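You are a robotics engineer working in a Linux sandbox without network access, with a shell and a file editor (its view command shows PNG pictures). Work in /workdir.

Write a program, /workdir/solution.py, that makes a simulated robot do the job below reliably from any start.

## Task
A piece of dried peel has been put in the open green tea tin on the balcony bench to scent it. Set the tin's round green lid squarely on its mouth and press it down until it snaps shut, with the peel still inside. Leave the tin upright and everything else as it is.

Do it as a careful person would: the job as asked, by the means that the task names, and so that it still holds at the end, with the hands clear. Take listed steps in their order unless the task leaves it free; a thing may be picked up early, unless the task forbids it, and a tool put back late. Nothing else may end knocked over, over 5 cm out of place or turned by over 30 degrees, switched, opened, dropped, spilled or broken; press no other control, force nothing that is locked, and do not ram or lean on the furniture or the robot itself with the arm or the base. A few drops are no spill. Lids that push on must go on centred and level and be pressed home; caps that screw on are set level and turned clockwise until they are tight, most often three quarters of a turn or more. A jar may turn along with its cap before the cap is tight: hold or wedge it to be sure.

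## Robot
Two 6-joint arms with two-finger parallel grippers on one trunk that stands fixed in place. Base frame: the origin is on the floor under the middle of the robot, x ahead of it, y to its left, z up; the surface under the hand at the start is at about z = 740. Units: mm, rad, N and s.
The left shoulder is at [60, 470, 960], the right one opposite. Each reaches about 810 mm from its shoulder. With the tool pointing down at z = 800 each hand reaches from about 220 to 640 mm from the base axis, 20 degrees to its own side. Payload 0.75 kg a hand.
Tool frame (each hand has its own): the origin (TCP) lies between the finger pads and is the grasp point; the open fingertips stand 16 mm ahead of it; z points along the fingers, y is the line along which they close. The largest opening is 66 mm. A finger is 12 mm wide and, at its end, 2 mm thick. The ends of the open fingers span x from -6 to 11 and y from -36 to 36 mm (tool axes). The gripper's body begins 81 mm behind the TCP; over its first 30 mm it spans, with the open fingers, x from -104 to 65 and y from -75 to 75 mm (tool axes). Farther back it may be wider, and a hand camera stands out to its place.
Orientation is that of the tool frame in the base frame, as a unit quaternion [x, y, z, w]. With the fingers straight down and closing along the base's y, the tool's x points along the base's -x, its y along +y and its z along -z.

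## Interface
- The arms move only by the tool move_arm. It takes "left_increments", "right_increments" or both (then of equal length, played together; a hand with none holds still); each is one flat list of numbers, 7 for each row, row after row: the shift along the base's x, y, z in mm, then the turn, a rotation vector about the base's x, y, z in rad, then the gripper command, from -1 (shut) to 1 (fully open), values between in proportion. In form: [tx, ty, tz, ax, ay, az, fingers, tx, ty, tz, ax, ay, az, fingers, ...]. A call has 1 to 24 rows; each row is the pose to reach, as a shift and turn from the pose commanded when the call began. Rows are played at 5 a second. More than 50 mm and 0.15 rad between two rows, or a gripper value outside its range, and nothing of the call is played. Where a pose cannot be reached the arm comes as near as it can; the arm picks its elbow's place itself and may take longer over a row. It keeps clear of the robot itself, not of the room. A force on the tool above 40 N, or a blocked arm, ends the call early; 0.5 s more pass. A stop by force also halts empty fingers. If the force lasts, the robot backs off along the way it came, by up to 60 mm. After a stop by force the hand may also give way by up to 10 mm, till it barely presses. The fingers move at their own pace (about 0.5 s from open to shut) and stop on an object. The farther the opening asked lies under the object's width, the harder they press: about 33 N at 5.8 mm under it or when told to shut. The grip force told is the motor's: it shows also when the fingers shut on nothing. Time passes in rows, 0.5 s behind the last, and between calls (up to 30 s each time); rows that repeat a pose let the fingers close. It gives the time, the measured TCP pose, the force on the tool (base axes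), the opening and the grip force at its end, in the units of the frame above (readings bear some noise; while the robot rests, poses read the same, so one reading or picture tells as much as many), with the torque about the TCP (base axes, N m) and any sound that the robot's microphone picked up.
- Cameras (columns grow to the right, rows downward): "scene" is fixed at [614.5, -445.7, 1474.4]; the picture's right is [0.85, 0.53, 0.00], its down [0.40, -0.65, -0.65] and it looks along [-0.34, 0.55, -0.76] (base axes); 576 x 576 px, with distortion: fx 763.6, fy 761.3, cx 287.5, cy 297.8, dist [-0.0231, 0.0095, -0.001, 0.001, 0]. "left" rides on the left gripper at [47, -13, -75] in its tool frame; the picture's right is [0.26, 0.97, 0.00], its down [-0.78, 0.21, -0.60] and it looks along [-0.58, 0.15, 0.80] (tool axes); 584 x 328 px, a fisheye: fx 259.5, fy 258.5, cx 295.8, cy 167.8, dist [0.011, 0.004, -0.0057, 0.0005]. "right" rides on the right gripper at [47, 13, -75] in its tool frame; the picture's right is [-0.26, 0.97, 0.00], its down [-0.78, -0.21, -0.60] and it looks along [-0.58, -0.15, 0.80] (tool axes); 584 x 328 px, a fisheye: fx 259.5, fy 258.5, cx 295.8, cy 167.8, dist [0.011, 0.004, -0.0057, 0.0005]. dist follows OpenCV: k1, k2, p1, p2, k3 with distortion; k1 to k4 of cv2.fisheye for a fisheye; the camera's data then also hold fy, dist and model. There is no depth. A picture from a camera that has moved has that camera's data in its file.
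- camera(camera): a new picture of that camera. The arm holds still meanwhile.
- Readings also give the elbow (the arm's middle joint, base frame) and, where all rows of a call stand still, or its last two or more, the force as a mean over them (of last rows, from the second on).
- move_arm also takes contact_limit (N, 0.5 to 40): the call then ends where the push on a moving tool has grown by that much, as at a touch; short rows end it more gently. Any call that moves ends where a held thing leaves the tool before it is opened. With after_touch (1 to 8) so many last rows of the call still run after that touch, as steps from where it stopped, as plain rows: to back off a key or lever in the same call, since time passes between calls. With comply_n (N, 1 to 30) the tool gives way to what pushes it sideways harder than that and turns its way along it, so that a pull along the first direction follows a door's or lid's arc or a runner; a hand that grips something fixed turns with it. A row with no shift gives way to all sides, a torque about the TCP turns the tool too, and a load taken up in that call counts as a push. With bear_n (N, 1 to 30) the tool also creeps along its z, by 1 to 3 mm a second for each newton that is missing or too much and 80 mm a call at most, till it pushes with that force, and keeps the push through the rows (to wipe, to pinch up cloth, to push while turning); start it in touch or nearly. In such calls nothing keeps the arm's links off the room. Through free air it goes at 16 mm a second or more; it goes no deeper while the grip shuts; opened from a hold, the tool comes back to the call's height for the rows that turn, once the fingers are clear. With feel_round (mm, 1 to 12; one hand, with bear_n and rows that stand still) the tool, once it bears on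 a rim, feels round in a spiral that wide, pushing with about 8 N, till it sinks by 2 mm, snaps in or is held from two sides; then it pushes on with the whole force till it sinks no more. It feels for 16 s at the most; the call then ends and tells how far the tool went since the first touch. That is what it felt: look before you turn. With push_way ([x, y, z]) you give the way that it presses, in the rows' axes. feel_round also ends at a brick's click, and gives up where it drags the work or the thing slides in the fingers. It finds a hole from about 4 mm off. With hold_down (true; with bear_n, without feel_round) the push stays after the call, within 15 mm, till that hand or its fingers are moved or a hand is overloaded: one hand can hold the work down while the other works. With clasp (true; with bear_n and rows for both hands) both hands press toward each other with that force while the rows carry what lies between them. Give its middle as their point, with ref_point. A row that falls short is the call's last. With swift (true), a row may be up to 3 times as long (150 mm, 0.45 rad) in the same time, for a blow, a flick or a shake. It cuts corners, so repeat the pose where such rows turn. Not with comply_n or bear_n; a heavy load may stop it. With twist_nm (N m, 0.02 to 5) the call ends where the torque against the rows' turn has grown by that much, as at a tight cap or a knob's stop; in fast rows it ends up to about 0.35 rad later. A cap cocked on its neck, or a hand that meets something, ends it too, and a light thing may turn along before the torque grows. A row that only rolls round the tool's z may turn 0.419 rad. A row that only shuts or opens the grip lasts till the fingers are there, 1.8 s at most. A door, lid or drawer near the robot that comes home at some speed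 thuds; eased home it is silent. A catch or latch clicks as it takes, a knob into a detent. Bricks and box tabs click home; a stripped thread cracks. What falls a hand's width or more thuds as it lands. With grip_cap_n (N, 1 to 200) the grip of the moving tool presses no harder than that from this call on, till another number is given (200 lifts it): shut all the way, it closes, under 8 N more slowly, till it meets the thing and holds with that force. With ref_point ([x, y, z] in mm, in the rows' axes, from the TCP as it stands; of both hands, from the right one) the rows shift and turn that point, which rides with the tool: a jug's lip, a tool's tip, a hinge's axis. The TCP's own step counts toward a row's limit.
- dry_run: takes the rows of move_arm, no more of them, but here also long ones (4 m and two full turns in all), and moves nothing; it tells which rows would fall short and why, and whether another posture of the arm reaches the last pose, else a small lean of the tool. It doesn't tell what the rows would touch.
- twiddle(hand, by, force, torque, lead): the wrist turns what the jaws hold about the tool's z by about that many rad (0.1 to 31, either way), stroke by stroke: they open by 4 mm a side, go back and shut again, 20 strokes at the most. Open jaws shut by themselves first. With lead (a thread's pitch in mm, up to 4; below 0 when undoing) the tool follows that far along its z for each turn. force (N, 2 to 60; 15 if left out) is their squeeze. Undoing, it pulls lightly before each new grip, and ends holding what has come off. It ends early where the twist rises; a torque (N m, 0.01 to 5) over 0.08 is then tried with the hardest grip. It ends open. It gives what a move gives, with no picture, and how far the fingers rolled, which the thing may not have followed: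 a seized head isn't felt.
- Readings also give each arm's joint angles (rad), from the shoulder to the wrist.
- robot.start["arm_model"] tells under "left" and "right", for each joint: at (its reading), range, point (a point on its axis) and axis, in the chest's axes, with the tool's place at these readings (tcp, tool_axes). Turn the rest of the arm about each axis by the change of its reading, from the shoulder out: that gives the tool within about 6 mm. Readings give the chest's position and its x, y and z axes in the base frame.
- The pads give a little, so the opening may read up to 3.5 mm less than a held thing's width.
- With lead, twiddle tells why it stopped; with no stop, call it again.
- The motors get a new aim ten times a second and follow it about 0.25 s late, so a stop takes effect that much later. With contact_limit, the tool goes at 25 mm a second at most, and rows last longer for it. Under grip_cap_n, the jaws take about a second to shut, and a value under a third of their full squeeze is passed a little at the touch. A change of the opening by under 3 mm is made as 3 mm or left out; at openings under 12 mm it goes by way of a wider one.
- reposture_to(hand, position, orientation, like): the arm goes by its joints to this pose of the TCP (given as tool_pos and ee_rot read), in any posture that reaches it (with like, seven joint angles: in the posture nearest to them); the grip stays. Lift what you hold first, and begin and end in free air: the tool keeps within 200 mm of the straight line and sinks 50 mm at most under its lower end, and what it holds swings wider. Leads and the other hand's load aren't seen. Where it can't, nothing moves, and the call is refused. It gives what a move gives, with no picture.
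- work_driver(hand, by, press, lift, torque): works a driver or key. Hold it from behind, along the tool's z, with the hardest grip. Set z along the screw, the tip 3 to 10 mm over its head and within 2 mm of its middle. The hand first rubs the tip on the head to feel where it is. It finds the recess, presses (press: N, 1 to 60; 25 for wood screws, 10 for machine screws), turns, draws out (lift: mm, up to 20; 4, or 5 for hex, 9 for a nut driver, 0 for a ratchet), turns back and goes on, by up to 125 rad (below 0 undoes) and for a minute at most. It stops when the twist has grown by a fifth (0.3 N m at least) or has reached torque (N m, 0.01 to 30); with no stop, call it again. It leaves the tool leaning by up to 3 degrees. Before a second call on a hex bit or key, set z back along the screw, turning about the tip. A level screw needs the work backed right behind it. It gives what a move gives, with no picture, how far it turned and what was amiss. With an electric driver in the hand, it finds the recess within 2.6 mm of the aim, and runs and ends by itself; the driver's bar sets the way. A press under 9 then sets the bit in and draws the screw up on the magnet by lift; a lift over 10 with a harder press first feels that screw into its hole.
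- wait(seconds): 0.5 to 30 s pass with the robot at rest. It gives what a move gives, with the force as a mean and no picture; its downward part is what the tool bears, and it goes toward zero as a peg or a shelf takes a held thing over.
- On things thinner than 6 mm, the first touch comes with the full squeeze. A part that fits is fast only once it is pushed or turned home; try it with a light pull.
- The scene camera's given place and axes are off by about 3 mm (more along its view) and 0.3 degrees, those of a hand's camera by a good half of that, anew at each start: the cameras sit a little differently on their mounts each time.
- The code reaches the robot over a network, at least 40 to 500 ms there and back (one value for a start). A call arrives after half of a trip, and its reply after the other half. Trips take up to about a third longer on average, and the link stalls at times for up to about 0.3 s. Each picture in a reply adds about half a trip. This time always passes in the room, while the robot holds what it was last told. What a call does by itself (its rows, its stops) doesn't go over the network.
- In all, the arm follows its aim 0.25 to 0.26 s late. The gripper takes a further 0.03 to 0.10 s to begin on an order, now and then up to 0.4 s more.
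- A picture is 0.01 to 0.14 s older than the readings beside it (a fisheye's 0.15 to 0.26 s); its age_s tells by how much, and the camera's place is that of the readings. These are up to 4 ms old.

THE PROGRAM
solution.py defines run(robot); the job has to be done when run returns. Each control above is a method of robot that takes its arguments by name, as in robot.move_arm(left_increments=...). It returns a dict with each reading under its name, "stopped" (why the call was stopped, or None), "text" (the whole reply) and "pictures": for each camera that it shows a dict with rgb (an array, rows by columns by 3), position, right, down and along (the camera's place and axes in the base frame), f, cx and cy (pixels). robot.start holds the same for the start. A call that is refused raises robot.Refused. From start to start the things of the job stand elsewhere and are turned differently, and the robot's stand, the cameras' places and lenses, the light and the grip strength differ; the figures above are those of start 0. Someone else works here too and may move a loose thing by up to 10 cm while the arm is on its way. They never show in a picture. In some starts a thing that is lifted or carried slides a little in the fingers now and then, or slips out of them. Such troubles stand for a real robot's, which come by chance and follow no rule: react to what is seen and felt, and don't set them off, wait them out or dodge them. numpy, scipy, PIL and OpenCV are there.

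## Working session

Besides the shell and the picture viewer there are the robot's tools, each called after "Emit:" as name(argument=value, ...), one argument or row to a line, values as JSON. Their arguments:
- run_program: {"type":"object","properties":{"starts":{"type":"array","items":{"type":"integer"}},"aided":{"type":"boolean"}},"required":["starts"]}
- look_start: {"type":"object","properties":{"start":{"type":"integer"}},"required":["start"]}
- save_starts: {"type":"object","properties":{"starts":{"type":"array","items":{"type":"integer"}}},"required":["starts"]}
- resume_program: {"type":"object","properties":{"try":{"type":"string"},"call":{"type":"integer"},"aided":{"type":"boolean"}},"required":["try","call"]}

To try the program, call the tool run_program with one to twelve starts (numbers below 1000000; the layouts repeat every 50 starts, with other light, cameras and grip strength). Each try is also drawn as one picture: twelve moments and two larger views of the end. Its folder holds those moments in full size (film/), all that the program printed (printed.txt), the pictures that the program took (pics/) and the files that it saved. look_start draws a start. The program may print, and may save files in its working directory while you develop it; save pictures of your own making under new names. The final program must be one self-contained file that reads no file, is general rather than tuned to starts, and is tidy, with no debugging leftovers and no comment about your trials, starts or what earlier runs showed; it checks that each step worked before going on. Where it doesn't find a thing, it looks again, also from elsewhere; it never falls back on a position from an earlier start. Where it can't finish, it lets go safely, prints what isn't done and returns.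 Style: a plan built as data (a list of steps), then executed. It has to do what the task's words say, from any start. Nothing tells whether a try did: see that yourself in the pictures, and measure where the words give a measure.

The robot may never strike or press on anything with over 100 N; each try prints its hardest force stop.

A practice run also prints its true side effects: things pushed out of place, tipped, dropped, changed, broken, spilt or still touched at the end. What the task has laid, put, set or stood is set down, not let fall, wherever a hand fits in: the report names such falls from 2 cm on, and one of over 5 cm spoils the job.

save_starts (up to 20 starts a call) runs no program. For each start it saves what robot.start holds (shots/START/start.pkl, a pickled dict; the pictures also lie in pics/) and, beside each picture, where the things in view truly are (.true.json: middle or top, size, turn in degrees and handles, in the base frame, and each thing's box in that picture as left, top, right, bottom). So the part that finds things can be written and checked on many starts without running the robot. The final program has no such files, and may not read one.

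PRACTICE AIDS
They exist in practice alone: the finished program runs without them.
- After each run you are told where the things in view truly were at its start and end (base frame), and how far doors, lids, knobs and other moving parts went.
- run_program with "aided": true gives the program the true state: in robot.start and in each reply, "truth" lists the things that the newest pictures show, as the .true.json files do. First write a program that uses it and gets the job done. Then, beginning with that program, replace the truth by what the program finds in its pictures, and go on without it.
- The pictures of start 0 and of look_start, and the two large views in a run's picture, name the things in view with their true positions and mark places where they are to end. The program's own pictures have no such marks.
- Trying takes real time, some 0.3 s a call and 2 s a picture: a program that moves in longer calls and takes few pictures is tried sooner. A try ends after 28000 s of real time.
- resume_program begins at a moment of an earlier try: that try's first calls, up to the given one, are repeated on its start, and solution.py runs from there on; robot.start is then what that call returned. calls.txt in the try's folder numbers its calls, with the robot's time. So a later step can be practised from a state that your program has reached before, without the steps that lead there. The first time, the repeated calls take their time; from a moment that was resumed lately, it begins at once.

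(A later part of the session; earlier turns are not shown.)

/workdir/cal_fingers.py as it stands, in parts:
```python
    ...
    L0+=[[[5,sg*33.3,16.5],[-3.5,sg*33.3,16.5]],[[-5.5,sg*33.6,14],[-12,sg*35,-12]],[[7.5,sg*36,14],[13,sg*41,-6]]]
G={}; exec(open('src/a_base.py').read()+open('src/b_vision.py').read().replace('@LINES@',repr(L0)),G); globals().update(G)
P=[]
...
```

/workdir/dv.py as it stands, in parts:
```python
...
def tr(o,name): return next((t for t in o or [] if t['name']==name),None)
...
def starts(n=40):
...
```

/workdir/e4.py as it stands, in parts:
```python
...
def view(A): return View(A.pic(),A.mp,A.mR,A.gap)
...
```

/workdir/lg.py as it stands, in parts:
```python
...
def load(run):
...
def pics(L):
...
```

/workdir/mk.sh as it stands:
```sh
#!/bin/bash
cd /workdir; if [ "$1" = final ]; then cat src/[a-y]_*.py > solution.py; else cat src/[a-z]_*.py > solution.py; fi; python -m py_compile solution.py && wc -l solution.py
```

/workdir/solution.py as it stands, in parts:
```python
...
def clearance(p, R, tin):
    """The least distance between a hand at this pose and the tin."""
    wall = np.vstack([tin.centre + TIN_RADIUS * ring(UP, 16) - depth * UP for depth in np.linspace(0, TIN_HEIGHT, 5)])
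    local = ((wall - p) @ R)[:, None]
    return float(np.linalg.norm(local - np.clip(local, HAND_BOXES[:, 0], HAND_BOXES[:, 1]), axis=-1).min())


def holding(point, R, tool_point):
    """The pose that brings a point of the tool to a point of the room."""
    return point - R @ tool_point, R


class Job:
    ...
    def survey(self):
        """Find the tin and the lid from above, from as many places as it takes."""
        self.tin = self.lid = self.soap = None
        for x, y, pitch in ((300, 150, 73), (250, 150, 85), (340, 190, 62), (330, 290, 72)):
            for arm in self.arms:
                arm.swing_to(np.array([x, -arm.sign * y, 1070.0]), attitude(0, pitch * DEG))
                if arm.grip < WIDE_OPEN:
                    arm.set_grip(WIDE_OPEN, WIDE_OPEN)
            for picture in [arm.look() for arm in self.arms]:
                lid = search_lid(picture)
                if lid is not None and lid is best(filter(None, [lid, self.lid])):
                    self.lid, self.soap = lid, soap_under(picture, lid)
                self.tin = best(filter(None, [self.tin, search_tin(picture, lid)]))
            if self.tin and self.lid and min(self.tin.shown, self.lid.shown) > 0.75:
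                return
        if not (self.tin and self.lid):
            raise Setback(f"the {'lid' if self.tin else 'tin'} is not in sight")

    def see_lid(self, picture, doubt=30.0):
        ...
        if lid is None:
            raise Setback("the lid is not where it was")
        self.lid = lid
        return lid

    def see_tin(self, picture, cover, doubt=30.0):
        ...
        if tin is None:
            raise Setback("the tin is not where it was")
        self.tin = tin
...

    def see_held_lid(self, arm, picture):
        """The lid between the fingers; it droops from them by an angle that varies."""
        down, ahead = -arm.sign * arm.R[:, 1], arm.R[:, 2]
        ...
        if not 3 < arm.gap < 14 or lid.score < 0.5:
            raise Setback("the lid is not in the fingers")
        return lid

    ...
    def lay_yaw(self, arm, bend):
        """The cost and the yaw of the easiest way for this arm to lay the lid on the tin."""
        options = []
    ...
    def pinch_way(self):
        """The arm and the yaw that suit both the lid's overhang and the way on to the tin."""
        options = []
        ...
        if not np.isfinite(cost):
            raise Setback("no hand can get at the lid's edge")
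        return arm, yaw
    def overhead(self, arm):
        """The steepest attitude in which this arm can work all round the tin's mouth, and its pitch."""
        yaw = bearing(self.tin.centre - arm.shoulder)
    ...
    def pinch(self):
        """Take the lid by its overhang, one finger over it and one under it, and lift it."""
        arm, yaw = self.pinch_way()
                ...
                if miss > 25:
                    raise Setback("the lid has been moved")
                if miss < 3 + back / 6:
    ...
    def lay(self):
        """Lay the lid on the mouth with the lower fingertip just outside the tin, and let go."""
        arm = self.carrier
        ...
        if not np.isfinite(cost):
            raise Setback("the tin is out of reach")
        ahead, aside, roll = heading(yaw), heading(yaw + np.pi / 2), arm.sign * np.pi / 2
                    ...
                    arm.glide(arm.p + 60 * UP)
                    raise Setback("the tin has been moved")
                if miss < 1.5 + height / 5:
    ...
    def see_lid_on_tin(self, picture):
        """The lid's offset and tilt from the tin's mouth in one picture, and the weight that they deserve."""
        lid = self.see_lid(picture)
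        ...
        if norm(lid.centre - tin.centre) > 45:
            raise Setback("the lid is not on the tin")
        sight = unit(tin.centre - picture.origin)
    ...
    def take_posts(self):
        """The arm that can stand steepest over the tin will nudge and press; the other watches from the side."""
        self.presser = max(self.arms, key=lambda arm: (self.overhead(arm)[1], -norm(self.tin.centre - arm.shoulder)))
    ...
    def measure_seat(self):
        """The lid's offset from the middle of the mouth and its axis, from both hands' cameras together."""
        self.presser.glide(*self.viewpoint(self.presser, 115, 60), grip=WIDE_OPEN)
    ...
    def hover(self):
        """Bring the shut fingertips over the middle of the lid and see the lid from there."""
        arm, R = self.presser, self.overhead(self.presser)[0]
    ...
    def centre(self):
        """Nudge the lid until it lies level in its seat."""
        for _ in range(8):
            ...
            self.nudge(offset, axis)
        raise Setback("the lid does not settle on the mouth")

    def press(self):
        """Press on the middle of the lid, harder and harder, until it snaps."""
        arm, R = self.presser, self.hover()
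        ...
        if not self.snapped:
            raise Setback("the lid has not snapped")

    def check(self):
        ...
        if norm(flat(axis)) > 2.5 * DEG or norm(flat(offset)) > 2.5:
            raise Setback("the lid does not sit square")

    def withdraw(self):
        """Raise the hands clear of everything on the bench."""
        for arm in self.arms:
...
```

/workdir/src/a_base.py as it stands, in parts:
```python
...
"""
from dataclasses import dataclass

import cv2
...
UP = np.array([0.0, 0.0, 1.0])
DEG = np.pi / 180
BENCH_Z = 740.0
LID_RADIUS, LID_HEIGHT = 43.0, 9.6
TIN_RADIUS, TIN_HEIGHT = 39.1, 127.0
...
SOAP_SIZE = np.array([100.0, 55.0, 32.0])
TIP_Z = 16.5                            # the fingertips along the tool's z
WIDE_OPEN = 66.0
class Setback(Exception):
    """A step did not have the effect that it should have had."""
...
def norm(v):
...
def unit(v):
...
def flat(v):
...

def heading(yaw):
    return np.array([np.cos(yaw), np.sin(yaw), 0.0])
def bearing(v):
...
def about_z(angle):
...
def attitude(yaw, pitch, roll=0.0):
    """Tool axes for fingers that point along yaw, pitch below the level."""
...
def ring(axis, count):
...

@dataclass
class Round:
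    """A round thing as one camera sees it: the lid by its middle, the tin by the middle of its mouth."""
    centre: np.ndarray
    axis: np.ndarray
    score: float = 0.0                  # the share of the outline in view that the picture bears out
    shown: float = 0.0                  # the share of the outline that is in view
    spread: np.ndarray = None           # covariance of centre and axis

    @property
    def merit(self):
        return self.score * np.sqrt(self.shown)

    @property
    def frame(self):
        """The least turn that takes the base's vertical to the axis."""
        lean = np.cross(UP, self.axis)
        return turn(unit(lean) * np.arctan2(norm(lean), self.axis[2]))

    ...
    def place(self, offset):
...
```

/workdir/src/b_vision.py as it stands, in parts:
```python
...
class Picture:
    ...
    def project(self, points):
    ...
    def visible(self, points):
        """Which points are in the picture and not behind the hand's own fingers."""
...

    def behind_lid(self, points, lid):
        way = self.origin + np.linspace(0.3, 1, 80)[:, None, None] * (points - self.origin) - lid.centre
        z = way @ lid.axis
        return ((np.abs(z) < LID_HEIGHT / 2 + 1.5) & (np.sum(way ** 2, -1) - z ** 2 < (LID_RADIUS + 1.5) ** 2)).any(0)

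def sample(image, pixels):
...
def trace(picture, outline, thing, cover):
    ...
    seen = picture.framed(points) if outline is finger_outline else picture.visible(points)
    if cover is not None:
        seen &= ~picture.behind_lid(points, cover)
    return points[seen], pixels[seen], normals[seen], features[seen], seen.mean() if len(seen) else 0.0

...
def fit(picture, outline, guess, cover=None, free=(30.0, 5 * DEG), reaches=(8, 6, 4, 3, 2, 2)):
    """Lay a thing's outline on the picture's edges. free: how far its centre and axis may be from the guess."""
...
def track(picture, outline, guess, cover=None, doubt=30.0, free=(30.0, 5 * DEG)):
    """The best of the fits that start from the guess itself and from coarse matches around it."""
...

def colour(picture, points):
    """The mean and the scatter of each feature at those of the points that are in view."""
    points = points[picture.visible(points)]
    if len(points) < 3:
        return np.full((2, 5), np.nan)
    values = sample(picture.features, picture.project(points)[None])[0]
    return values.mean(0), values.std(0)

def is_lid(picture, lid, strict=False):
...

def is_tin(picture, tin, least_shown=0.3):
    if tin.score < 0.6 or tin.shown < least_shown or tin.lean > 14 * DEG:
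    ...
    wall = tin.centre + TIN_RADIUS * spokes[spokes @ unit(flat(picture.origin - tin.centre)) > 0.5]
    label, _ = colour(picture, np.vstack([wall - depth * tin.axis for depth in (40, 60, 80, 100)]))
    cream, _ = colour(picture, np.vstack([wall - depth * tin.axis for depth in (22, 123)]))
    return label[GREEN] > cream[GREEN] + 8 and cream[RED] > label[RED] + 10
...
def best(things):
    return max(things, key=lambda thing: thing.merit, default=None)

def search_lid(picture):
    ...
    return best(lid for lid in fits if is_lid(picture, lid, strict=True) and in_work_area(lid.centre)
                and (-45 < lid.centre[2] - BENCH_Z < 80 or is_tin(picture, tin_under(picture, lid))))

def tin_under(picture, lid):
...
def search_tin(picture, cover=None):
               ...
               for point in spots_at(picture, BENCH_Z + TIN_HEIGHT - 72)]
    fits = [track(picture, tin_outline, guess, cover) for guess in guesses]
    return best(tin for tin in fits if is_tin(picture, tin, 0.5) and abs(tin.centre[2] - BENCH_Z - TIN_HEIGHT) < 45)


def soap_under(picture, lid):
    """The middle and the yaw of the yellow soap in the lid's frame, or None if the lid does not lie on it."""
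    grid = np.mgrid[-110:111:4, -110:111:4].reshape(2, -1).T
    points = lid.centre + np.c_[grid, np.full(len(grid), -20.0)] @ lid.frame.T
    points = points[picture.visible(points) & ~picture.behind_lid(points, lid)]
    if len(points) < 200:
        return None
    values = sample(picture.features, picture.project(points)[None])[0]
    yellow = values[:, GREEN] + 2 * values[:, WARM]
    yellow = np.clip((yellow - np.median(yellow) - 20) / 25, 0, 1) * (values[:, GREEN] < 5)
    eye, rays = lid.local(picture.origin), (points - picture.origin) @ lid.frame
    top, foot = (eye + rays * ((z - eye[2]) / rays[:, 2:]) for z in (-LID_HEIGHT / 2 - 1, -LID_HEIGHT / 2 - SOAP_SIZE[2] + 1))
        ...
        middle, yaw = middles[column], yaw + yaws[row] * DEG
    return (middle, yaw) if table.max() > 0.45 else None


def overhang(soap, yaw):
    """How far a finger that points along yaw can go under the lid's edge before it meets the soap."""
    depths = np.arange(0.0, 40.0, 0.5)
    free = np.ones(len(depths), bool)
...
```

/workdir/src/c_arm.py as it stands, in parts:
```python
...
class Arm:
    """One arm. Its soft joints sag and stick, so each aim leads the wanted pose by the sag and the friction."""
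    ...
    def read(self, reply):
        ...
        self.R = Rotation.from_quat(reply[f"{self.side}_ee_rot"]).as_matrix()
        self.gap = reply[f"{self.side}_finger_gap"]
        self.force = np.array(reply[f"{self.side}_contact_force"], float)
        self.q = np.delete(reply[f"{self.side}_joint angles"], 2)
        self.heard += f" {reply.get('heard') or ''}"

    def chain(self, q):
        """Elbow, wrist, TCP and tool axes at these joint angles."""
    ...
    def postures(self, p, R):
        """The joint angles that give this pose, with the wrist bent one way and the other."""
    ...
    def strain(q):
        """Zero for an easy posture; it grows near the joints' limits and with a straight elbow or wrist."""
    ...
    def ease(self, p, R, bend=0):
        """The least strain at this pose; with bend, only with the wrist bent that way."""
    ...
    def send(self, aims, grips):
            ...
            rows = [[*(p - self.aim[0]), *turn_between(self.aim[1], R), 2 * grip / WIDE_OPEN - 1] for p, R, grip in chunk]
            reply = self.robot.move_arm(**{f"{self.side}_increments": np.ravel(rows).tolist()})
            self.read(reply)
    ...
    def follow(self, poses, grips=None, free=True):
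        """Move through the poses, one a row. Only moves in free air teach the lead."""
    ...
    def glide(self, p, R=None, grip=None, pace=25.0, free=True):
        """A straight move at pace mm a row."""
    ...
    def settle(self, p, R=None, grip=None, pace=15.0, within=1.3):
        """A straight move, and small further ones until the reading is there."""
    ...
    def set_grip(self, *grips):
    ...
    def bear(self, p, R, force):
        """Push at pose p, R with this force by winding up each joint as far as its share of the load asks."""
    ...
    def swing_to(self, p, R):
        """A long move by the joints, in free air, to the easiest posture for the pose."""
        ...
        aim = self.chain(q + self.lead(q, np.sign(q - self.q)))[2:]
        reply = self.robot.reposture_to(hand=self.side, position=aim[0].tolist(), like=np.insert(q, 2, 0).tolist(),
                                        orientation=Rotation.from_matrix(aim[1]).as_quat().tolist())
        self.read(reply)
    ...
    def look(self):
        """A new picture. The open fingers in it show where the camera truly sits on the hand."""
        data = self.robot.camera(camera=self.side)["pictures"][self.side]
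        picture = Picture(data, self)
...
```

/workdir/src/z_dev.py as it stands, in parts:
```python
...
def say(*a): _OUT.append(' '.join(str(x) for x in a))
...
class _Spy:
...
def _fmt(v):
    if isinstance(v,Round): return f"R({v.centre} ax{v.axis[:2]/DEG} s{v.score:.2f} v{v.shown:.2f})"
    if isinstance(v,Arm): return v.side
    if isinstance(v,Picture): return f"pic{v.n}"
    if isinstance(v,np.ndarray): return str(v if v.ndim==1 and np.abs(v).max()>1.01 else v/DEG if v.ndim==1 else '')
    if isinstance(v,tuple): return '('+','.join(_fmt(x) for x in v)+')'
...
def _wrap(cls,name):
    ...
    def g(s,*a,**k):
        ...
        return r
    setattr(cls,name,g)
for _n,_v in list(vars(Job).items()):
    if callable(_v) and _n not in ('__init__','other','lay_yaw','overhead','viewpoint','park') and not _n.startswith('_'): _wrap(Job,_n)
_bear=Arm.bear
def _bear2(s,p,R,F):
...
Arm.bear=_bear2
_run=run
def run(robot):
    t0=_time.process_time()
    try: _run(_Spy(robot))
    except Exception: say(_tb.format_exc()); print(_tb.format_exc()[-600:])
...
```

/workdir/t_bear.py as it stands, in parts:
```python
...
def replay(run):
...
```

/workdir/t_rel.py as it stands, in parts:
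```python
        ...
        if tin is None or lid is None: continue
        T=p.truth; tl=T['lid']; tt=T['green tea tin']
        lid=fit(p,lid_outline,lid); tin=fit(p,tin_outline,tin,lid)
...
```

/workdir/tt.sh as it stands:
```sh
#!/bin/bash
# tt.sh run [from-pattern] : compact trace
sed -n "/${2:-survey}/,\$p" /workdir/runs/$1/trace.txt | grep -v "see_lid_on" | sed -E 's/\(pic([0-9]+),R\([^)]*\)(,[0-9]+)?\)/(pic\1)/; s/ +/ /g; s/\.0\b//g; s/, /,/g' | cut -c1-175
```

View /workdir/v/a.png

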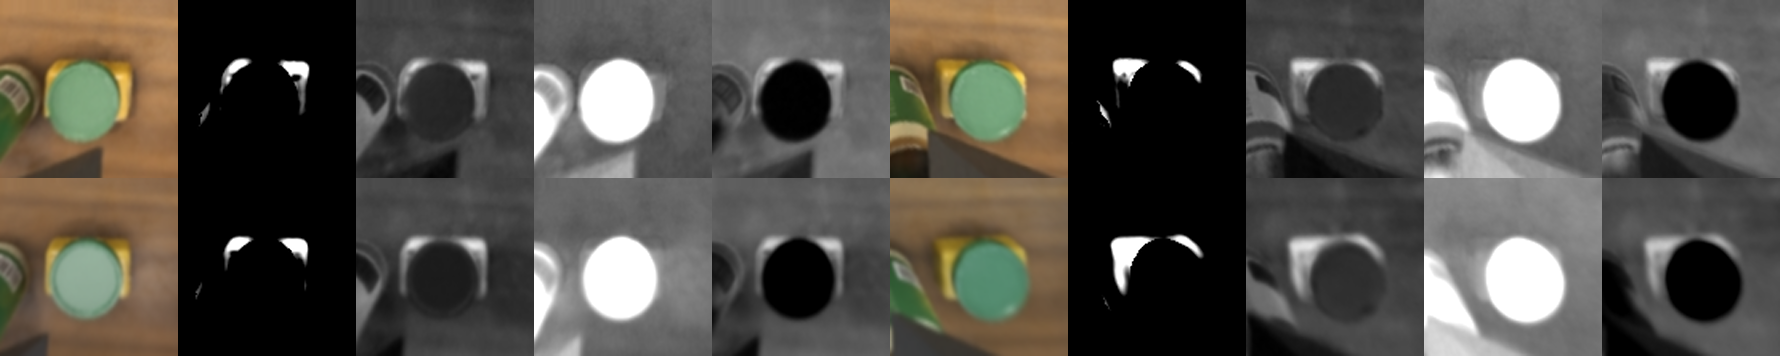

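```bash
cd /workdir; python - <<'E'
p='src/b_vision.py'; s=open(p).read()
old=s[s.index("    values = sample(picture.features, picture.project(points)[None])[0]\n    yellow"):s.index("    eye, rays = lid.local")]
s=s.replace(old,"""    red, green, blue = sample(picture.rgb, picture.project(points)[None])[0].T
    yellow = np.clip((green - blue - np.median(green - blue) - 10) / 16, 0, 1) * (green < 1.02 * red)
""")
s=s.replace("np.mgrid[-110:111:4, -110:111:4]","np.mgrid[-96:97:3, -96:97:3]")
s=s.replace("""    return (middle, yaw) if table.max() > 0.45 else None""","""    return Soap(middle, yaw, table.max())""")
s=s.replace('''"""The middle and the yaw of the yellow soap in the lid's frame, or None if the lid does not lie on it."""''','''"""Where the yellow soap fits best under the lid."""''')
s=s.replace("""    if len(points) < 200:
        return None
""","""    if len(points) < 200:
        return Soap(np.zeros(3), 0.0, 0.0)
""")
s=s.replace("def soap_under(","""@dataclass
class Soap:
    \"\"\"The bar of soap in the frame of the lid that lies on it.\"\"\"
    middle: np.ndarray
    yaw: float
    merit: float                        # how well its shape and the yellow of the picture overlap

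    def overhang(self, yaw):
        \"\"\"How far a finger that points along yaw can go under the lid's edge before it meets the soap.\"\"\"
        depths = np.arange(0.0, 40.0, 0.5)
        free = np.ones(len(depths), bool)
        for side in (-7, 0, 7):
            tips = np.outer(depths - LID_RADIUS, heading(yaw)) + side * heading(yaw + np.pi / 2)
            free &= (np.abs((tips - self.middle) @ about_z(self.yaw))[:, :2] > SOAP_SIZE[:2] / 2).any(1)
        return depths[-1] if free.all() else depths[np.argmin(free)]


def soap_under(""")
s=s[:s.index("\n\ndef overhang(soap, yaw):")]
s=s.replace("np.linspace(0.3, 1, 80)[:, None, None]","np.linspace(0.3, 1.2, 100)[:, None, None]")
# tin check with cover
s=s.replace('''def colour(picture, points):
    """The mean and the scatter of each feature at those of the points that are in view."""
    points = points[picture.visible(points)]
''','''def colour(picture, points, cover=None):
    """The mean and the scatter of each feature at those of the points that are in view."""
    points = points[picture.visible(points) & ~picture.behind_lid(points, cover)]
''')
s=s.replace('''    def behind_lid(self, points, lid):
''','''    def behind_lid(self, points, lid):
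        if lid is None:
            return np.zeros(len(points), bool)
''')
s=s.replace('''    if cover is not None:
        seen &= ~picture.behind_lid(points, cover)
''','''    seen &= ~picture.behind_lid(points, cover)
''')
s=s.replace("def is_tin(picture, tin, least_shown=0.3):","def is_tin(picture, tin, cover, least_shown=0.25):")
s=s.replace("for depth in (40, 60, 80, 100)]))","for depth in (40, 55, 70, 85)]), cover)").replace("for depth in (22, 123)]))","for depth in (20, 121)]), cover)")
s=s.replace("is_tin(picture, tin_under(picture, lid))","is_tin(picture, tin_under(picture, lid), lid)").replace("is_tin(picture, tin, 0.5)","is_tin(picture, tin, cover, 0.4)")
open(p,'w').write(s)
E
cat > t.py <<'E'
from lg import *
R=[]
def go(name,p,T):
    tl=T
    if not p.visible(np.array([tl['centre']]))[0]: return
    lid=track(p,lid_outline,Round(np.array(tl['centre']),UP))
    if not is_lid(p,lid,True): return
    s=soap_under(p,lid); R.append((s.merit,*s.middle[:2],s.yaw/DEG,lid.shown)); 
    if s.merit<.55 or norm(s.middle)>4 or abs(s.yaw/DEG-90)>8: print(name,np.round(R[-1],2).tolist())
for d in sorted(glob.glob('runs/01[67]_*')):
    P=pics(load(d.split('/')[1]))
    for n in list(P)[:3]: go(f'{d}:{n}',P[n],P[n].truth['lid'])
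print(len(R),np.percentile(R,[0,10,50,90,100],axis=0).T.round(2).tolist()); R=[]
for s,side,p,T in starts():
    if tr(T,'lid'): go(f'{s}{side}',p,tr(T,'lid'))
print(len(R),np.percentile(R,[0,10,50,90,100],axis=0).T.round(2).tolist())
E
python t.py
```

```text
runs/016_start3:3 [0.74, 3.0, 3.0, 88.0, 0.79]
runs/017_start10:3 [0.56, 3.0, -3.0, 90.0, 0.63]
runs/017_start13:8 [0.67, 6.5, 1.5, 88.0, 1.0]
runs/017_start8:8 [0.78, 4.5, -1.5, 98.0, 0.62]
40 [[0.56, 0.71, 0.81, 0.87, 0.92], [-1.5, 0.0, 1.5, 3.0, 6.5], [-3.0, -1.5, 0.75, 3.0, 3.0], [84.0, 88.0, 90.0, 92.0, 98.0], [0.62, 0.78, 1.0, 1.0, 1.0]]
25left [0.7, 3.0, 3.0, 92.0, 0.7]
36left [0.81, 3.5, 3.5, 92.0, 0.73]
55 [[0.59, 0.66, 0.78, 0.9, 0.94], [-1.5, 0.0, 0.0, 1.5, 3.5], [-3.0, -1.5, 0.0, 3.0, 3.5], [86.0, 86.0, 90.0, 92.0, 96.0], [0.63, 0.73, 1.0, 1.0, 1.0]]
```

```bash
cd /workdir; ./tt.sh 017_start4 "> lay" | head -10; cat > t.py <<'E'
from t_bear import *
for run in ('017_start4','017_start7','017_start9','017_start13'):
    print(run); rows=replay(run)
    k=[i for i,x in enumerate(rows) if x[9][x[1]+'_finger_gap']>60 and rows[i-1][9][x[1]+'_finger_gap']<12][0]
    for n,s,qa,q,p,pa,F,a,T,r in rows[k-2:k+3]:
        R=a.chain(q)[3]; g=r[s+'_finger_gap']
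        print(n,s,'p',p,'low',p+R@[2,-a.sign*g/2,16.5],'gap',g,'lid',T['lid']['centre'],T['lid']['tilt'],'tin',T['green tea tin']['centre'],T['green tea tin']['tilt'])
E
python t.py | sed 's/\.0\b//g'
```

```text
> lay call 20
 held 22 [ 0.9 -11.4 51.5] [ 0.9 56. 11.9] s0.94 v0.63 gap 6.2 t=40 lid [383,-251,923]/27 tin [480,-230,803]/0
 see_tin (pic22) R([ 482.6 -244.1 870.7] ax[-3.8 -1.9] s0.88 v0.83) t=40 lid [383,-251,923]/27 tin [480,-230,803]/0
 held 24 [ 1.6 -10.9 53. ] [ 1.8 56.1 11.3] s0.94 v0.61 gap 6.2 t=42 lid [447,-235,923]/14 tin [480,-230,803]/0
 see_tin (pic24) R([ 479.3 -240.3 872.4] ax[-3.6 -1.9] s0.68 v0.96) t=42 lid [447,-235,923]/14 tin [480,-230,803]/0
 held 26 [ 1.9 -11.9 52.2] [ 1.1 56. 12.1] s0.96 v0.61 gap 6.2 t=45 lid [456,-230,901]/14 tin [480,-230,803]/0
 see_tin (pic26) R([ 480.3 -241.2 871.1] ax[-3.3 -1.7] s0.67 v0.85) t=45 lid [456,-230,901]/14 tin [480,-230,803]/0
 held 28 [ 1.7 -12.5 52.1] [ 0.5 55.8 12.8] s0.96 v0.61 gap 6.2 t=47 lid [461,-231,889]/14 tin [480,-230,803]/0
 see_tin (pic28) R([ 479.6 -241.3 872. ] ax[-3.6 -1.7] s0.71 v0.69) t=47 lid [461,-231,889]/14 tin [480,-230,803]/0
 see_lid (pic32) R([ 454. -242.4 872.9] ax[-12.5 -2.5] s0.95 v1.00) t=54 lid [454,-230,868]/13 tin [480,-230,803]/0
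017_start4
27 right p [ 418.9 -249.3  904.2] low [ 435.1 -245.8  901.1] gap 6.2 lid [460, -231, 889] 14 tin [480, -230, 803] 0
29 right p [ 418.4 -248.1  895.9] low [ 434.6 -244.6  892.8] gap 6.2 lid [460, -230, 881] 14 tin [480, -230, 803] 0
30 right p [ 417.9 -248.2  895.9] low [ 434.  -244.   862.9] gap 66 lid [454, -230, 869] 11 tin [480, -230, 803] 0
31 right p [ 418.  -247.7  877.3] low [ 434.1 -243.4  844.3] gap 66 lid [454, -230, 868] 13 tin [480, -230, 803] 0
33 right p [ 374.1 -250.5  879.3] low [ 390.3 -246.1  846.4] gap 66 lid [454, -230, 868] 13 tin [480, -230, 803] 0
017_start7
27 left p [465.7 -90.  906.1] low [ 478.  -101.3  902.7] gap 7.5 lid [512, -104, 887] 23 tin [530, -112, 803] 0
29 left p [468.9 -90.7 900.3] low [ 481.2 -102.   897.2] gap 7.1 lid [515, -105, 882] 22 tin [530, -112, 804] 0
30 left p [469.5 -90.2 900.2] low [ 481.4 -103.1  867.7] gap 66 lid [511, -102, 871] 5 tin [530, -112, 803] 0
31 left p [468.1 -91.6 877.6] low [ 480.1 -104.5  845.1] gap 66 lid [511, -102, 869] 11 tin [530, -112, 803] 0
33 left p [431.6 -65.1 878.3] low [443.6 -78.  845.8] gap 66 lid [511, -102, 869] 11 tin [530, -112, 803] 0
017_start9
29 left p [390.5 -46.  898. ] low [405.3 -53.2 893.9] gap 6.9 lid [427, -64, 883] 20 tin [442, -70, 803] 0
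31 left p [390.9 -47.1 893.1] low [405.7 -54.3 889.1] gap 6.7 lid [428, -65, 879] 18 tin [443, -70, 804] 1
32 left p [390.9 -47.4 893.5] low [405.7 -52.3 860.2] gap 65.7 lid [423, -63, 869] 10 tin [442, -70, 803] 0
33 left p [390.4 -46.8 877. ] low [405.5 -51.9 843.8] gap 65.7 lid [423, -63, 869] 11 tin [442, -70, 803] 0
35 left p [348.6 -31.2 877.6] low [363.8 -36.6 844.5] gap 65.7 lid [423, -63, 869] 11 tin [442, -70, 803] 0
017_start13
34 right p [ 410.7 -205.6  895.6] low [ 427.1 -202.4  892.1] gap 7.6 lid [464, -200, 883] 5 tin [480, -200, 803] 0
36 right p [ 410.8 -205.7  887.2] low [ 427.2 -202.5  883.9] gap 7.6 lid [464, -200, 875] 5 tin [480, -200, 803] 0
37 right p [ 411.1 -205.5  887.7] low [ 428.7 -203.6  855.2] gap 66.1 lid [463, -200, 870] 10 tin [480, -200, 803] 0
38 right p [ 410.4 -204.9  881.9] low [ 428.  -203.   849.4] gap 66.1 lid [463, -200, 870] 10 tin [480, -200, 803] 0
40 right p [ 366.6 -208.8  882.3] low [ 384.4 -206.8  850. ] gap 66.1 lid [463, -200, 870] 10 tin [480, -200, 803] 0
```

```bash
cd /workdir; cat > src/d_job.py <<'E'

# --------------------------------------------------------------------------------------------------- job

FINGER_X = 2.0                          # the middle of a fingertip along the tool's x
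FINGERTIP = np.array([FINGER_X, 0.0, TIP_Z])
SHUT_FINGER_CORNERS = np.array([[x, side * y, z] for side in (-1, 1) for x, y, z in
                                ((-3.5, 2.5, 15.0), (8.3, 2.5, 15.0), (-5.5, 4.5, 8.5), (10.5, 4.5, 8.5))])
HAND_BOXES = np.array([[[-20, -35, -81], [20, 35, 16]],
                       [[-104, -75, -150], [75, 75, -70]],
                       [[-45, -45, -250], [45, 45, -150]]])
PINCH_DEPTH = 7.5                       # how far the fingers go in from the lid's edge
PINCH_PITCH, CARRY_PITCH, LAY_PITCH = 26 * DEG, 14 * DEG, 4 * DEG
WALL_MARGIN = 8.0                       # between the lower fingertip and the tin as the lid is let go
CARRY_Z, CLEAR_Z = BENCH_Z + TIN_HEIGHT + 95, BENCH_Z + 270
VIEWPOINTS = ((300, 150, 73), (250, 150, 85), (340, 190, 62), (330, 290, 72), (240, 260, 80))   # x, y, pitch


def clearance(p, R, tin):
    """The least distance between a hand at this pose and the tin."""
    wall = np.vstack([tin.centre + TIN_RADIUS * ring(UP, 16) - depth * UP for depth in np.linspace(0, TIN_HEIGHT, 5)])
    local = ((wall - p) @ R)[:, None]
    return float(np.linalg.norm(local - np.clip(local, HAND_BOXES[:, 0], HAND_BOXES[:, 1]), axis=-1).min())


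def holding(point, R, tool_point=FINGERTIP):
    """The pose that brings a point of the tool to a point of the room."""
    return point - R @ tool_point, R


def is_square(offset, axis):
    return norm(flat(axis)) < 3 * DEG and norm(flat(offset)) < 2.4


class Job:
    """The steps of the job. tin, lid and soap are their latest sightings."""

    def __init__(self, robot):
        self.arms = [Arm(robot, "left"), Arm(robot, "right")]
        self.tin = self.lid = self.soap = None
        self.carrier = self.presser = self.watcher = None

    @property
    def snapped(self):
        return any("snap" in arm.heard for arm in self.arms)

    def other(self, arm):
        return self.arms[arm is self.arms[0]]

    # ---- looking

    def survey(self):
        """Find the tin and the lid from above, from as many places as it takes. Tells where the lid is."""
        if self.carrier and not 3 < self.carrier.gap < 14:
            self.carrier = None
        tins, lids, soaps = [], [], []
        for x, y, pitch in VIEWPOINTS:
            for arm in self.arms:
                if arm is not self.carrier:
                    aside = -arm.sign * (y + (170 if self.carrier else 0))
                    arm.swing_to(np.array([x, aside, 1070.0]), attitude(0, pitch * DEG))
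                    if arm.grip < WIDE_OPEN:
                        arm.set_grip(WIDE_OPEN, WIDE_OPEN)
            for picture in [arm.look() for arm in self.arms if arm is not self.carrier]:
                lid = None if self.carrier else search_lid(picture)
                tins.append(search_tin(picture, lid))
                lids.append(lid)
                soaps.append(lid and soap_under(picture, lid))
            self.tin, self.lid, self.soap = best(tins), best(lids), best(soaps)
            if self.tin and self.carrier:
                return IN_THE_HAND
            if self.tin and self.lid and self.lid.centre[2] > BENCH_Z + 85:
                return ON_THE_TIN
            if self.tin and self.lid and self.soap.merit > 0.55 and min(self.tin.shown, self.lid.shown) > 0.7:
                return ON_THE_SOAP
        if not (self.tin and self.lid):
            raise Setback(f"the {'lid' if self.tin else 'tin'} is not in sight")
        return ON_THE_SOAP if self.soap.merit > 0.4 else ON_THE_BENCH

    def see_lid(self, picture, doubt=30.0):
        lid = track(picture, lid_outline, self.lid, doubt=doubt, free=(30.0, 8 * DEG))
        lid = lid if is_lid(picture, lid) else search_lid(picture)
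        if lid is None:
            raise Setback("the lid is not where it was")
        self.lid = lid
        return lid

    def see_tin(self, picture, cover, doubt=30.0):
        tin = track(picture, tin_outline, self.tin, cover, doubt)
        tin = tin if is_tin(picture, tin, cover) else search_tin(picture, cover)
        if tin is None:
            raise Setback("the tin is not where it was")
        self.tin = tin
        return tin

    def see_held_lid(self, arm, picture):
        """The lid between the fingers; it droops from them by an angle that varies."""
        if not 3 < arm.gap < 14:
            raise Setback("the lid is not in the fingers")
        down, ahead = -arm.sign * arm.R[:, 1], arm.R[:, 2]
        edge = arm.p + arm.R @ FINGERTIP - (PINCH_DEPTH + 3) * ahead
        guesses = [Round(edge + LID_RADIUS * (np.cos(droop) * ahead + np.sin(droop) * down),
                         np.sin(droop) * ahead - np.cos(droop) * down) for droop in np.arange(2, 40, 7) * DEG]
        lid = best(fit(picture, lid_outline, guess, free=(4.0, 8 * DEG), reaches=(12, 8, 6, 4, 3, 2, 2)) for guess in guesses)
        if lid.score < 0.4:
            raise Setback("the lid cannot be made out in the fingers")
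        # Seen edge on, its distance is uncertain; but its edge has to be between the fingers.
        beyond = (lid.centre - edge) @ ahead - LID_RADIUS * np.sqrt(1 - (lid.axis @ ahead) ** 2)
        sight = lid.centre - picture.origin
        lid.centre = lid.centre - sight * (beyond - np.clip(beyond, -4, 3)) / (sight @ ahead)
        return lid

    def see_lid_on_tin(self, picture):
        """The lid's offset and tilt from the tin's mouth in one picture, and the weight that they deserve."""
        shift = self.tin.centre - self.lid.centre
        lid = self.see_lid(picture)
        self.tin = Round(lid.centre + shift, self.tin.axis)
        tin = self.see_tin(picture, lid)
        if norm(lid.centre - tin.centre) > 45:
            raise Setback("the lid is not on the tin")
        sight = unit(tin.centre - picture.origin)
        floor = np.diag(np.repeat([0.3, 0.3 * DEG], 3) ** 2)
        floor[:3, :3] += np.outer(sight, sight) * (0.012 * norm(tin.centre - picture.origin)) ** 2
        return np.r_[tin.local(lid.centre), lid.axis @ tin.frame], np.linalg.inv(4 * (lid.spread + tin.spread) + floor)

    def measure_seat(self):
        """The lid's offset from the middle of the mouth and its axis, from both hands' cameras together."""
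        self.presser.glide(*self.viewpoint(self.presser, 115, 60), grip=WIDE_OPEN)
        views = []
        for arm in (self.watcher, self.presser):
            try:
                views.append(self.see_lid_on_tin(arm.look()))
            except Setback:
                if arm is self.presser and not views:
                    raise
        views.append((np.array([0, 0, 1.5, 0, 0, 1]), np.diag([0, 0, 0.3, 0, 0, 0])))   # it rests on the rim
        seat = np.linalg.solve(sum(weight for _, weight in views), sum(weight @ state for state, weight in views))
        return seat[:3], unit(seat[3:])

    # ---- choosing an arm and a way to come in

    def lay_yaw(self, arm, bend):
        """The cost and the yaw of the easiest way for this arm to lay the lid on the tin."""
        options = []
        for yaw in np.arange(-80, 81, 5) * DEG:
            R = attitude(yaw, LAY_PITCH, arm.sign * np.pi / 2)
            places = (self.tin.centre - back * heading(yaw) + height * UP for back, height in ((55, 5), (120, 80)))
            options.append((sum(arm.ease(p, R, bend) for p in places) + 1.5 * yaw ** 2, yaw))
        return min(options)

    def pinch_way(self):
        """The arm and the yaw that suit both the lid's overhang and the way on to the tin."""
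        options = []
        for arm in self.arms:
            onward = {bend: self.lay_yaw(arm, bend)[0] for bend in (-1, 1)}
            for yaw in np.arange(-100, 101, 5) * DEG:
                R, room = attitude(yaw, PINCH_PITCH, arm.sign * np.pi / 2), self.soap.overhang(yaw)
                p = self.lid.centre - 50 * heading(yaw) + 8 * UP
                q = min(arm.postures(p, R), key=arm.strain, default=None)
                if q is None or room < PINCH_DEPTH + 2:
                    continue
                near = min(clearance(p - back * R[:, 2], R, self.tin) for back in (0, 70))
                if near > 10:
                    cost = arm.strain(q) + onward[np.sign(q[4])] + 1.5 * yaw ** 2
                    options.append((cost + 0.3 * max(15 - room, 0) + 0.1 * max(35 - near, 0), yaw, arm))
        cost, yaw, arm = min(options, key=lambda option: option[0], default=(np.inf, 0, None))
        if not np.isfinite(cost):
            raise Setback("no hand can get at the lid's edge")
        return arm, yaw

    def overhead(self, arm):
        """The steepest attitude in which this arm can work all round the tin's mouth, and its pitch."""
        yaw = bearing(self.tin.centre - arm.shoulder)
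        for pitch in np.arange(72, 20, -3) * DEG:
            R = attitude(yaw, pitch)
            if arm.ease(self.tin.centre + 40 * heading(yaw) + 20 * UP, R) < 2:
                break
        return R, pitch

    def viewpoint(self, arm, back, height):
        yaw = bearing(self.tin.centre - arm.shoulder)
        R = attitude(yaw, (68 - back / 20) * DEG)
        places = [at_height(self.tin.centre - more * heading(yaw), BENCH_Z + TIN_HEIGHT + height) for more in range(back, 420, 15)]
        return next((p for p in places if arm.ease(p, R) < 2), places[-1]), R

    def park(self, arm):
        arm.swing_to(np.array([290.0, -arm.sign * 380.0, 1080.0]), attitude(arm.sign * 20 * DEG, 75 * DEG))

    # ---- the steps

    def pinch(self):
        """Take the lid by its overhang, one finger over it and one under it, and lift it."""
        arm, yaw = self.pinch_way()
        level, contact = attitude(yaw, PINCH_PITCH, arm.sign * np.pi / 2), FINGERTIP - [0, 0, PINCH_DEPTH]

        def pose(back):
            edge = self.lid.place(-LID_RADIUS * heading(yaw) - LID_HEIGHT / 2 * UP)
            return holding(edge, self.lid.frame @ level, contact + [0, -arm.sign * 9, back])

        self.park(self.other(arm))
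        self.lid = Round(self.lid.centre, UP)
        arm.swing_to(at_height(pose(70)[0], CLEAR_Z), level)
        arm.glide(pose(70)[0] + 50 * UP, level)
        expected = self.lid.centre
        if norm(flat(self.see_lid(arm.look()).centre - expected)) > 45:
            raise Setback("the lid has been moved")
        for back in (60, 28, 12):
            for _ in range(3):
                expected = self.lid.centre
                arm.settle(*pose(back), grip=30 if back < 30 else None, within=3 if back > 12 else 1.3)
                miss = norm(self.see_lid(arm.look(), doubt=15).centre - expected)
                if miss > 20:
                    raise Setback("the lid has been moved")
                if miss < 3 + back / 6:
                    break
        arm.settle(*pose(0), pace=4)
        expected = self.lid.centre
        if norm(self.see_lid(arm.look(), doubt=10).centre - expected) > 10:
            raise Setback("the lid has been moved")
        if norm(pose(0)[0] - arm.p) > 2:
            arm.settle(*pose(0), pace=4)
        arm.set_grip(22, 16)
        edge, frame = arm.p + arm.R @ contact, self.lid.frame
        rises = ((4, 23, 16), (8, 20, 16), (11, 17, 12.5), (14, 14, 9), (16, 14, 0), (18, 14, 0), (24, 14, 0))
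        self.carrier = arm
        arm.follow([holding(edge + rise * UP, frame @ attitude(yaw, pitch * DEG, arm.sign * np.pi / 2), contact)
                    for rise, pitch, _ in rises], [grip for *_, grip in rises], free=False)
        arm.glide(at_height(arm.p + 15 * unit(arm.p - self.tin.centre), CARRY_Z), pace=15)
        self.see_held_lid(arm, arm.look())

    def lay(self):
        """Lay the lid on the mouth with the lower fingertip just outside the tin, and let go."""
        arm = self.carrier
        cost, yaw = self.lay_yaw(arm, np.sign(arm.q[4]))
        if not np.isfinite(cost):
            raise Setback("the tin is out of reach")
        ahead, aside, roll = heading(yaw), heading(yaw + np.pi / 2), arm.sign * np.pi / 2
        tip = FINGERTIP - [0, arm.sign * 4, 0]

        def sight(doubt, most):
            picture = arm.look()
            lid, before = self.see_held_lid(arm, picture), self.tin.centre
            miss = norm(self.see_tin(picture, lid, doubt).centre - before)
            if miss > most:
                raise Setback("the tin has been moved")
            return (lid.centre - arm.p) @ arm.R, lid.axis @ arm.R, miss

        def pose(back, height):
            R = self.tin.frame @ attitude(yaw, LAY_PITCH, roll)
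            lid, axis = (R @ (centre - tip)) @ self.tin.frame, (R @ normal) @ self.tin.frame
            off_centre = TIN_RADIUS + WALL_MARGIN - lid @ ahead
            lowest = lid[2] - LID_HEIGHT / 2 - (axis @ ahead) * np.clip(34 - 1.2 * off_centre, 15, 43)
            spot = -(TIN_RADIUS + WALL_MARGIN + back) * ahead - (lid @ aside) * aside + (height - lowest) * UP
            return holding(self.tin.place(spot), R, tip)

        self.tin = Round(self.tin.centre, UP)
        arm.glide(at_height(self.tin.centre - 120 * ahead, CARRY_Z), attitude(yaw, CARRY_PITCH, roll), pace=18)
        centre, normal, _ = sight(30, 55)
        for back, height in ((15, 48), (3, 24), (0, 9)):
            for _ in range(3):
                arm.settle(*pose(back, height), within=1.3 + height / 15)
                centre, normal, miss = sight(15, 20)
                if miss < 1.5 + height / 5:
                    break
        arm.glide(*pose(0, -1), pace=3, free=False)
        self.let_go(arm, ahead)

    def let_go(self, arm, ahead):
        """Open, and sink the lower finger beside the tin till the lid is off it; only then draw it out."""
        arm.set_grip(9, 12.5, 16, 20, 25, 32, 40, 48, 57, WIDE_OPEN)
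        self.carrier = None
        low_tip, R = FINGERTIP - [0, arm.sign * WIDE_OPEN / 2, 0], arm.R
        for _ in range(4):
            spot = self.tin.local(arm.p + arm.R @ low_tip)
            if spot[2] > -8:
                arm.glide(*holding(self.tin.place(flat(spot) - 12 * UP), R, low_tip), pace=4, free=False)
                spot = self.tin.local(arm.p + arm.R @ low_tip)
            if spot[2] < -6:
                break
            arm.glide(arm.p - 6 * ahead + 2 * UP, R, pace=3, free=False)    # the fingertip stands on the rim
        arm.glide(*holding(self.tin.place(flat(spot) - 2 * ahead - 27 * UP), R, low_tip), pace=4, free=False)
        arm.glide(arm.p - 45 * ahead, pace=6, free=False)
        self.lid = Round(self.tin.place(-18 * ahead + 2 * UP), self.tin.frame @ unit(UP - 0.2 * ahead))
        if norm(self.see_lid(arm.look()).centre - self.tin.centre) > 45:
            raise Setback("the lid has not stayed on the tin")
        arm.glide(arm.p - 30 * ahead + 40 * UP)
        arm.glide(at_height(arm.p - 20 * ahead, CLEAR_Z))

    def take_posts(self):
        """The arm that can stand steepest over the tin will nudge and press; the other watches from the side."""
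        self.presser = max(self.arms, key=lambda arm: (self.overhead(arm)[1], -norm(self.tin.centre - arm.shoulder)))
        self.watcher = self.other(self.presser)
        self.watcher.swing_to(*self.viewpoint(self.watcher, 230, 130))
        p, R = self.viewpoint(self.presser, 115, 60)
        self.presser.swing_to(at_height(p, CLEAR_Z), R)

    def hover(self):
        """Bring the shut fingertips over the middle of the lid and see the lid from there."""
        arm, R = self.presser, self.overhead(self.presser)[0]
        for height in (42, 22):
            arm.settle(*holding(self.lid.centre + height * UP, R), grip=0, within=3)
            expected = self.lid.centre
            shift = self.see_lid(arm.look(), doubt=15).centre - expected
            self.tin.centre = self.tin.centre + shift
            if norm(shift) > 25:
                raise Setback("the tin has been moved")
        return R

    def nudge(self, offset, axis):
        """A lid off its seat hangs down where it juts out: push that edge in, and let it rise on the way."""
        way = -self.tin.frame @ unit(flat(offset) + flat(axis) / DEG)
        arm, R, up = self.presser, self.hover(), self.tin.axis
        corner = SHUT_FINGER_CORNERS[np.argmax(SHUT_FINGER_CORNERS @ R.T @ way)]
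        drop = (FINGERTIP - corner) @ R.T @ up + 3      # the fingertips go 3 mm under the middle of the edge
        hanging = self.lid.centre - LID_RADIUS * way - (LID_RADIUS * norm(flat(axis)) + drop) * up
        seated = self.lid.centre + (norm(flat(offset)) + 3 - LID_RADIUS) * way - (offset[2] - 1 + drop) * up
        arm.glide(*holding(hanging - 14 * way + 28 * up, R, corner), pace=15)
        arm.settle(*holding(hanging - 14 * way, R, corner), pace=8, within=2.5)
        arm.settle(*holding(hanging - 6 * way, R, corner), pace=3)
        arm.glide(*holding(seated, R, corner), pace=1.5, free=False)
        arm.glide(arm.p - 12 * way, R, pace=4, free=False)
        arm.glide(arm.p + 45 * UP, R, pace=15)

    def centre(self):
        """Nudge the lid until it lies level in its seat."""
        for _ in range(7):
            offset, axis = self.measure_seat()
            if is_square(offset, axis):
                return
            self.nudge(offset, axis)
        raise Setback("the lid does not settle on the mouth")

    def press(self):
        """Press on the middle of the lid, harder and harder, until it snaps."""
        arm, R = self.presser, self.hover()
        top = self.lid.place(LID_HEIGHT / 2 * UP)
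        arm.settle(*holding(top + 7 * UP, R), pace=6, within=2)
        spot, _ = holding(top - UP, R)
        arm.glide(spot, R, pace=3, free=False)
        counter = np.zeros(3)               # the tin rocks with the fingers, so their drift is worked against
        for force in range(8, 70, 4):
            stopped = arm.bear(at_height(spot + counter, arm.p[2]), R, -force * UP)
            drift = flat(arm.p - spot)
            if stopped or self.snapped or norm(arm.p - spot) > 12:
                break
            counter -= 1.5 * unit(drift) * max(norm(drift) - 0.8, 0)
        arm.glide(arm.p + 45 * UP, R, pace=10, free=False)
        if not self.snapped:
            raise Setback("the lid has not snapped")

    def check(self):
        if not is_square(*self.measure_seat()):
            raise Setback("the lid does not sit square")

    def withdraw(self):
        """Take the hands up and away from everything on the bench."""
        for arm in self.arms:
            with suppress(Setback):
                if arm.p[2] < CLEAR_Z - 20:
                    if arm is not self.carrier:
                        arm.glide(arm.p - 30 * arm.R[:, 2], pace=10, free=False)
                    arm.glide(at_height(arm.p, CLEAR_Z), free=False)


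# -------------------------------------------------------------------------------------------------- plan

ON_THE_BENCH, ON_THE_SOAP, IN_THE_HAND, ON_THE_TIN = "on the bench", "on the soap", "in the hand", "on the tin"
STEPS = [
    # what is to be done, how, and where the lid lies if the work can be taken up at this step
    ("lift the lid off the soap", Job.pinch, ON_THE_SOAP),
    ("lay the lid on the tin", Job.lay, IN_THE_HAND),
    ("bring the hands to the tin", Job.take_posts, ON_THE_TIN),
    ("centre the lid on the mouth", Job.centre, None),
    ("press the lid until it snaps", Job.press, None),
    ("see that the lid sits square", Job.check, None),
]
ROUNDS = 7


def make_plan(job, place):
    """The steps that are left when the lid lies at this place."""
    first = [start for *_, start in STEPS].index(place)
    return [(aim, action) for aim, action, _ in STEPS[first:] if not (action is Job.press and job.snapped)]


def run(robot):
    job = Job(robot)
    plan = make_plan(job, ON_THE_SOAP)
    for _ in range(ROUNDS):
        try:
            plan = make_plan(job, job.survey())
            while plan:
                plan[0][1](job)
                plan.pop(0)
        except Setback as setback:
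            print(f"Setback: {setback}.")
        job.withdraw()
        if not plan:
            print("The lid is snapped shut on the tin.")
            return
    print("Not done: " + "; ".join(aim for aim, _ in plan) + ".")
E
python - <<'E'
p='/workdir/src/a_base.py'; s=open(p).read()
s=s.replace("from dataclasses import dataclass\n","from contextlib import suppress\nfrom dataclasses import dataclass\n")
s=s.replace("def heading(yaw):","def at_height(point, z):\n    return np.array([point[0], point[1], z])\n\n\ndef heading(yaw):")
open(p,'w').write(s)
p='/workdir/src/b_vision.py'; s=open(p).read()
s=s.replace("    return max(things, key=lambda thing: thing.merit, default=None)","    return max(filter(None, things), key=lambda thing: thing.merit, default=None)")
s=s.replace("""    fits = [track(picture, tin_outline, guess, cover) for guess in guesses]
""","""    fits = [track(picture, tin_outline, guess, cover) for guess in guesses]
    if cover is not None and cover.centre[2] > BENCH_Z + 85:
        fits.append(tin_under(picture, cover))
""")
s=s.replace("is_tin(picture, tin, cover, 0.4)","is_tin(picture, tin, cover, 0.35)")
open(p,'w').write(s)
p='/workdir/src/c_arm.py'; s=open(p).read()
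s=s.replace('''        self.heard += f" {reply.get('heard') or ''}"
''','''
    def call(self, control, **arguments):
        try:
            reply = getattr(self.robot, control)(**arguments)
        except self.robot.Refused as refusal:
            raise Setback(f"the robot refused a call ({refusal})") from refusal
        self.heard += f" {reply.get('heard') or ''}"
        return reply
''')
s=s.replace('''self.robot.move_arm(**{f"{self.side}_increments": np.ravel(rows).tolist()})''','''self.call("move_arm", **{f"{self.side}_increments": np.ravel(rows).tolist()})''')
s=s.replace('''self.robot.reposture_to(hand=self.side, position=aim[0].tolist(), like=np.insert(q, 2, 0).tolist(),
                                        orientation''','''self.call("reposture_to", hand=self.side, position=aim[0].tolist(), like=np.insert(q, 2, 0).tolist(),
                          orientation''')
s=s.replace('''self.robot.camera(camera=self.side)["pictures"]''','''self.call("camera", camera=self.side)["pictures"]''')
open(p,'w').write(s)
p='/workdir/src/z_dev.py'; s=open(p).read()
s=s.replace("    if isinstance(v,Arm): return v.side","    if isinstance(v,Arm): return v.side\n    if isinstance(v,Soap): return f'Soap({v.middle[:2]},{v.yaw/DEG:.0f},{v.merit:.2f})'")
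s=s.replace("return str(v if v.ndim==1 and np.abs(v).max()>1.01 else v/DEG if v.ndim==1 else '')","return str(v if v.ndim==1 and abs(norm(v)-1)>1e-6 else v[:2]/DEG if v.ndim==1 else '')")
s=s.replace("_bear=Arm.bear","STEPS=[(a,getattr(Job,f.__name__),c) for a,f,c in STEPS]\n_bear=Arm.bear")
s=s.replace("    setattr(cls,name,g)","    g.__name__=name; setattr(cls,name,g)")
s=s.replace("_run=run\n","_run=run\n_print=print\ndef print(*a): say('PRINT',*a); _print(*a)\n")
open(p,'w').write(s)
E
./mk.sh; cat > t.py <<'E'
from lg import *
p=pics(load('017_start11'))[26]; lid=p.fits[0][1]
t=track(p,tin_outline,Round(np.array([479.9,-184,861]),UP),lid,15); print(t.centre,t.score,t.shown,is_tin(p,t,lid))
E
python t.py
```

```text
1066 solution.py
[ 481.4 -186.   859.7] 0.6844861507415771 0.7616580310880829 True
```

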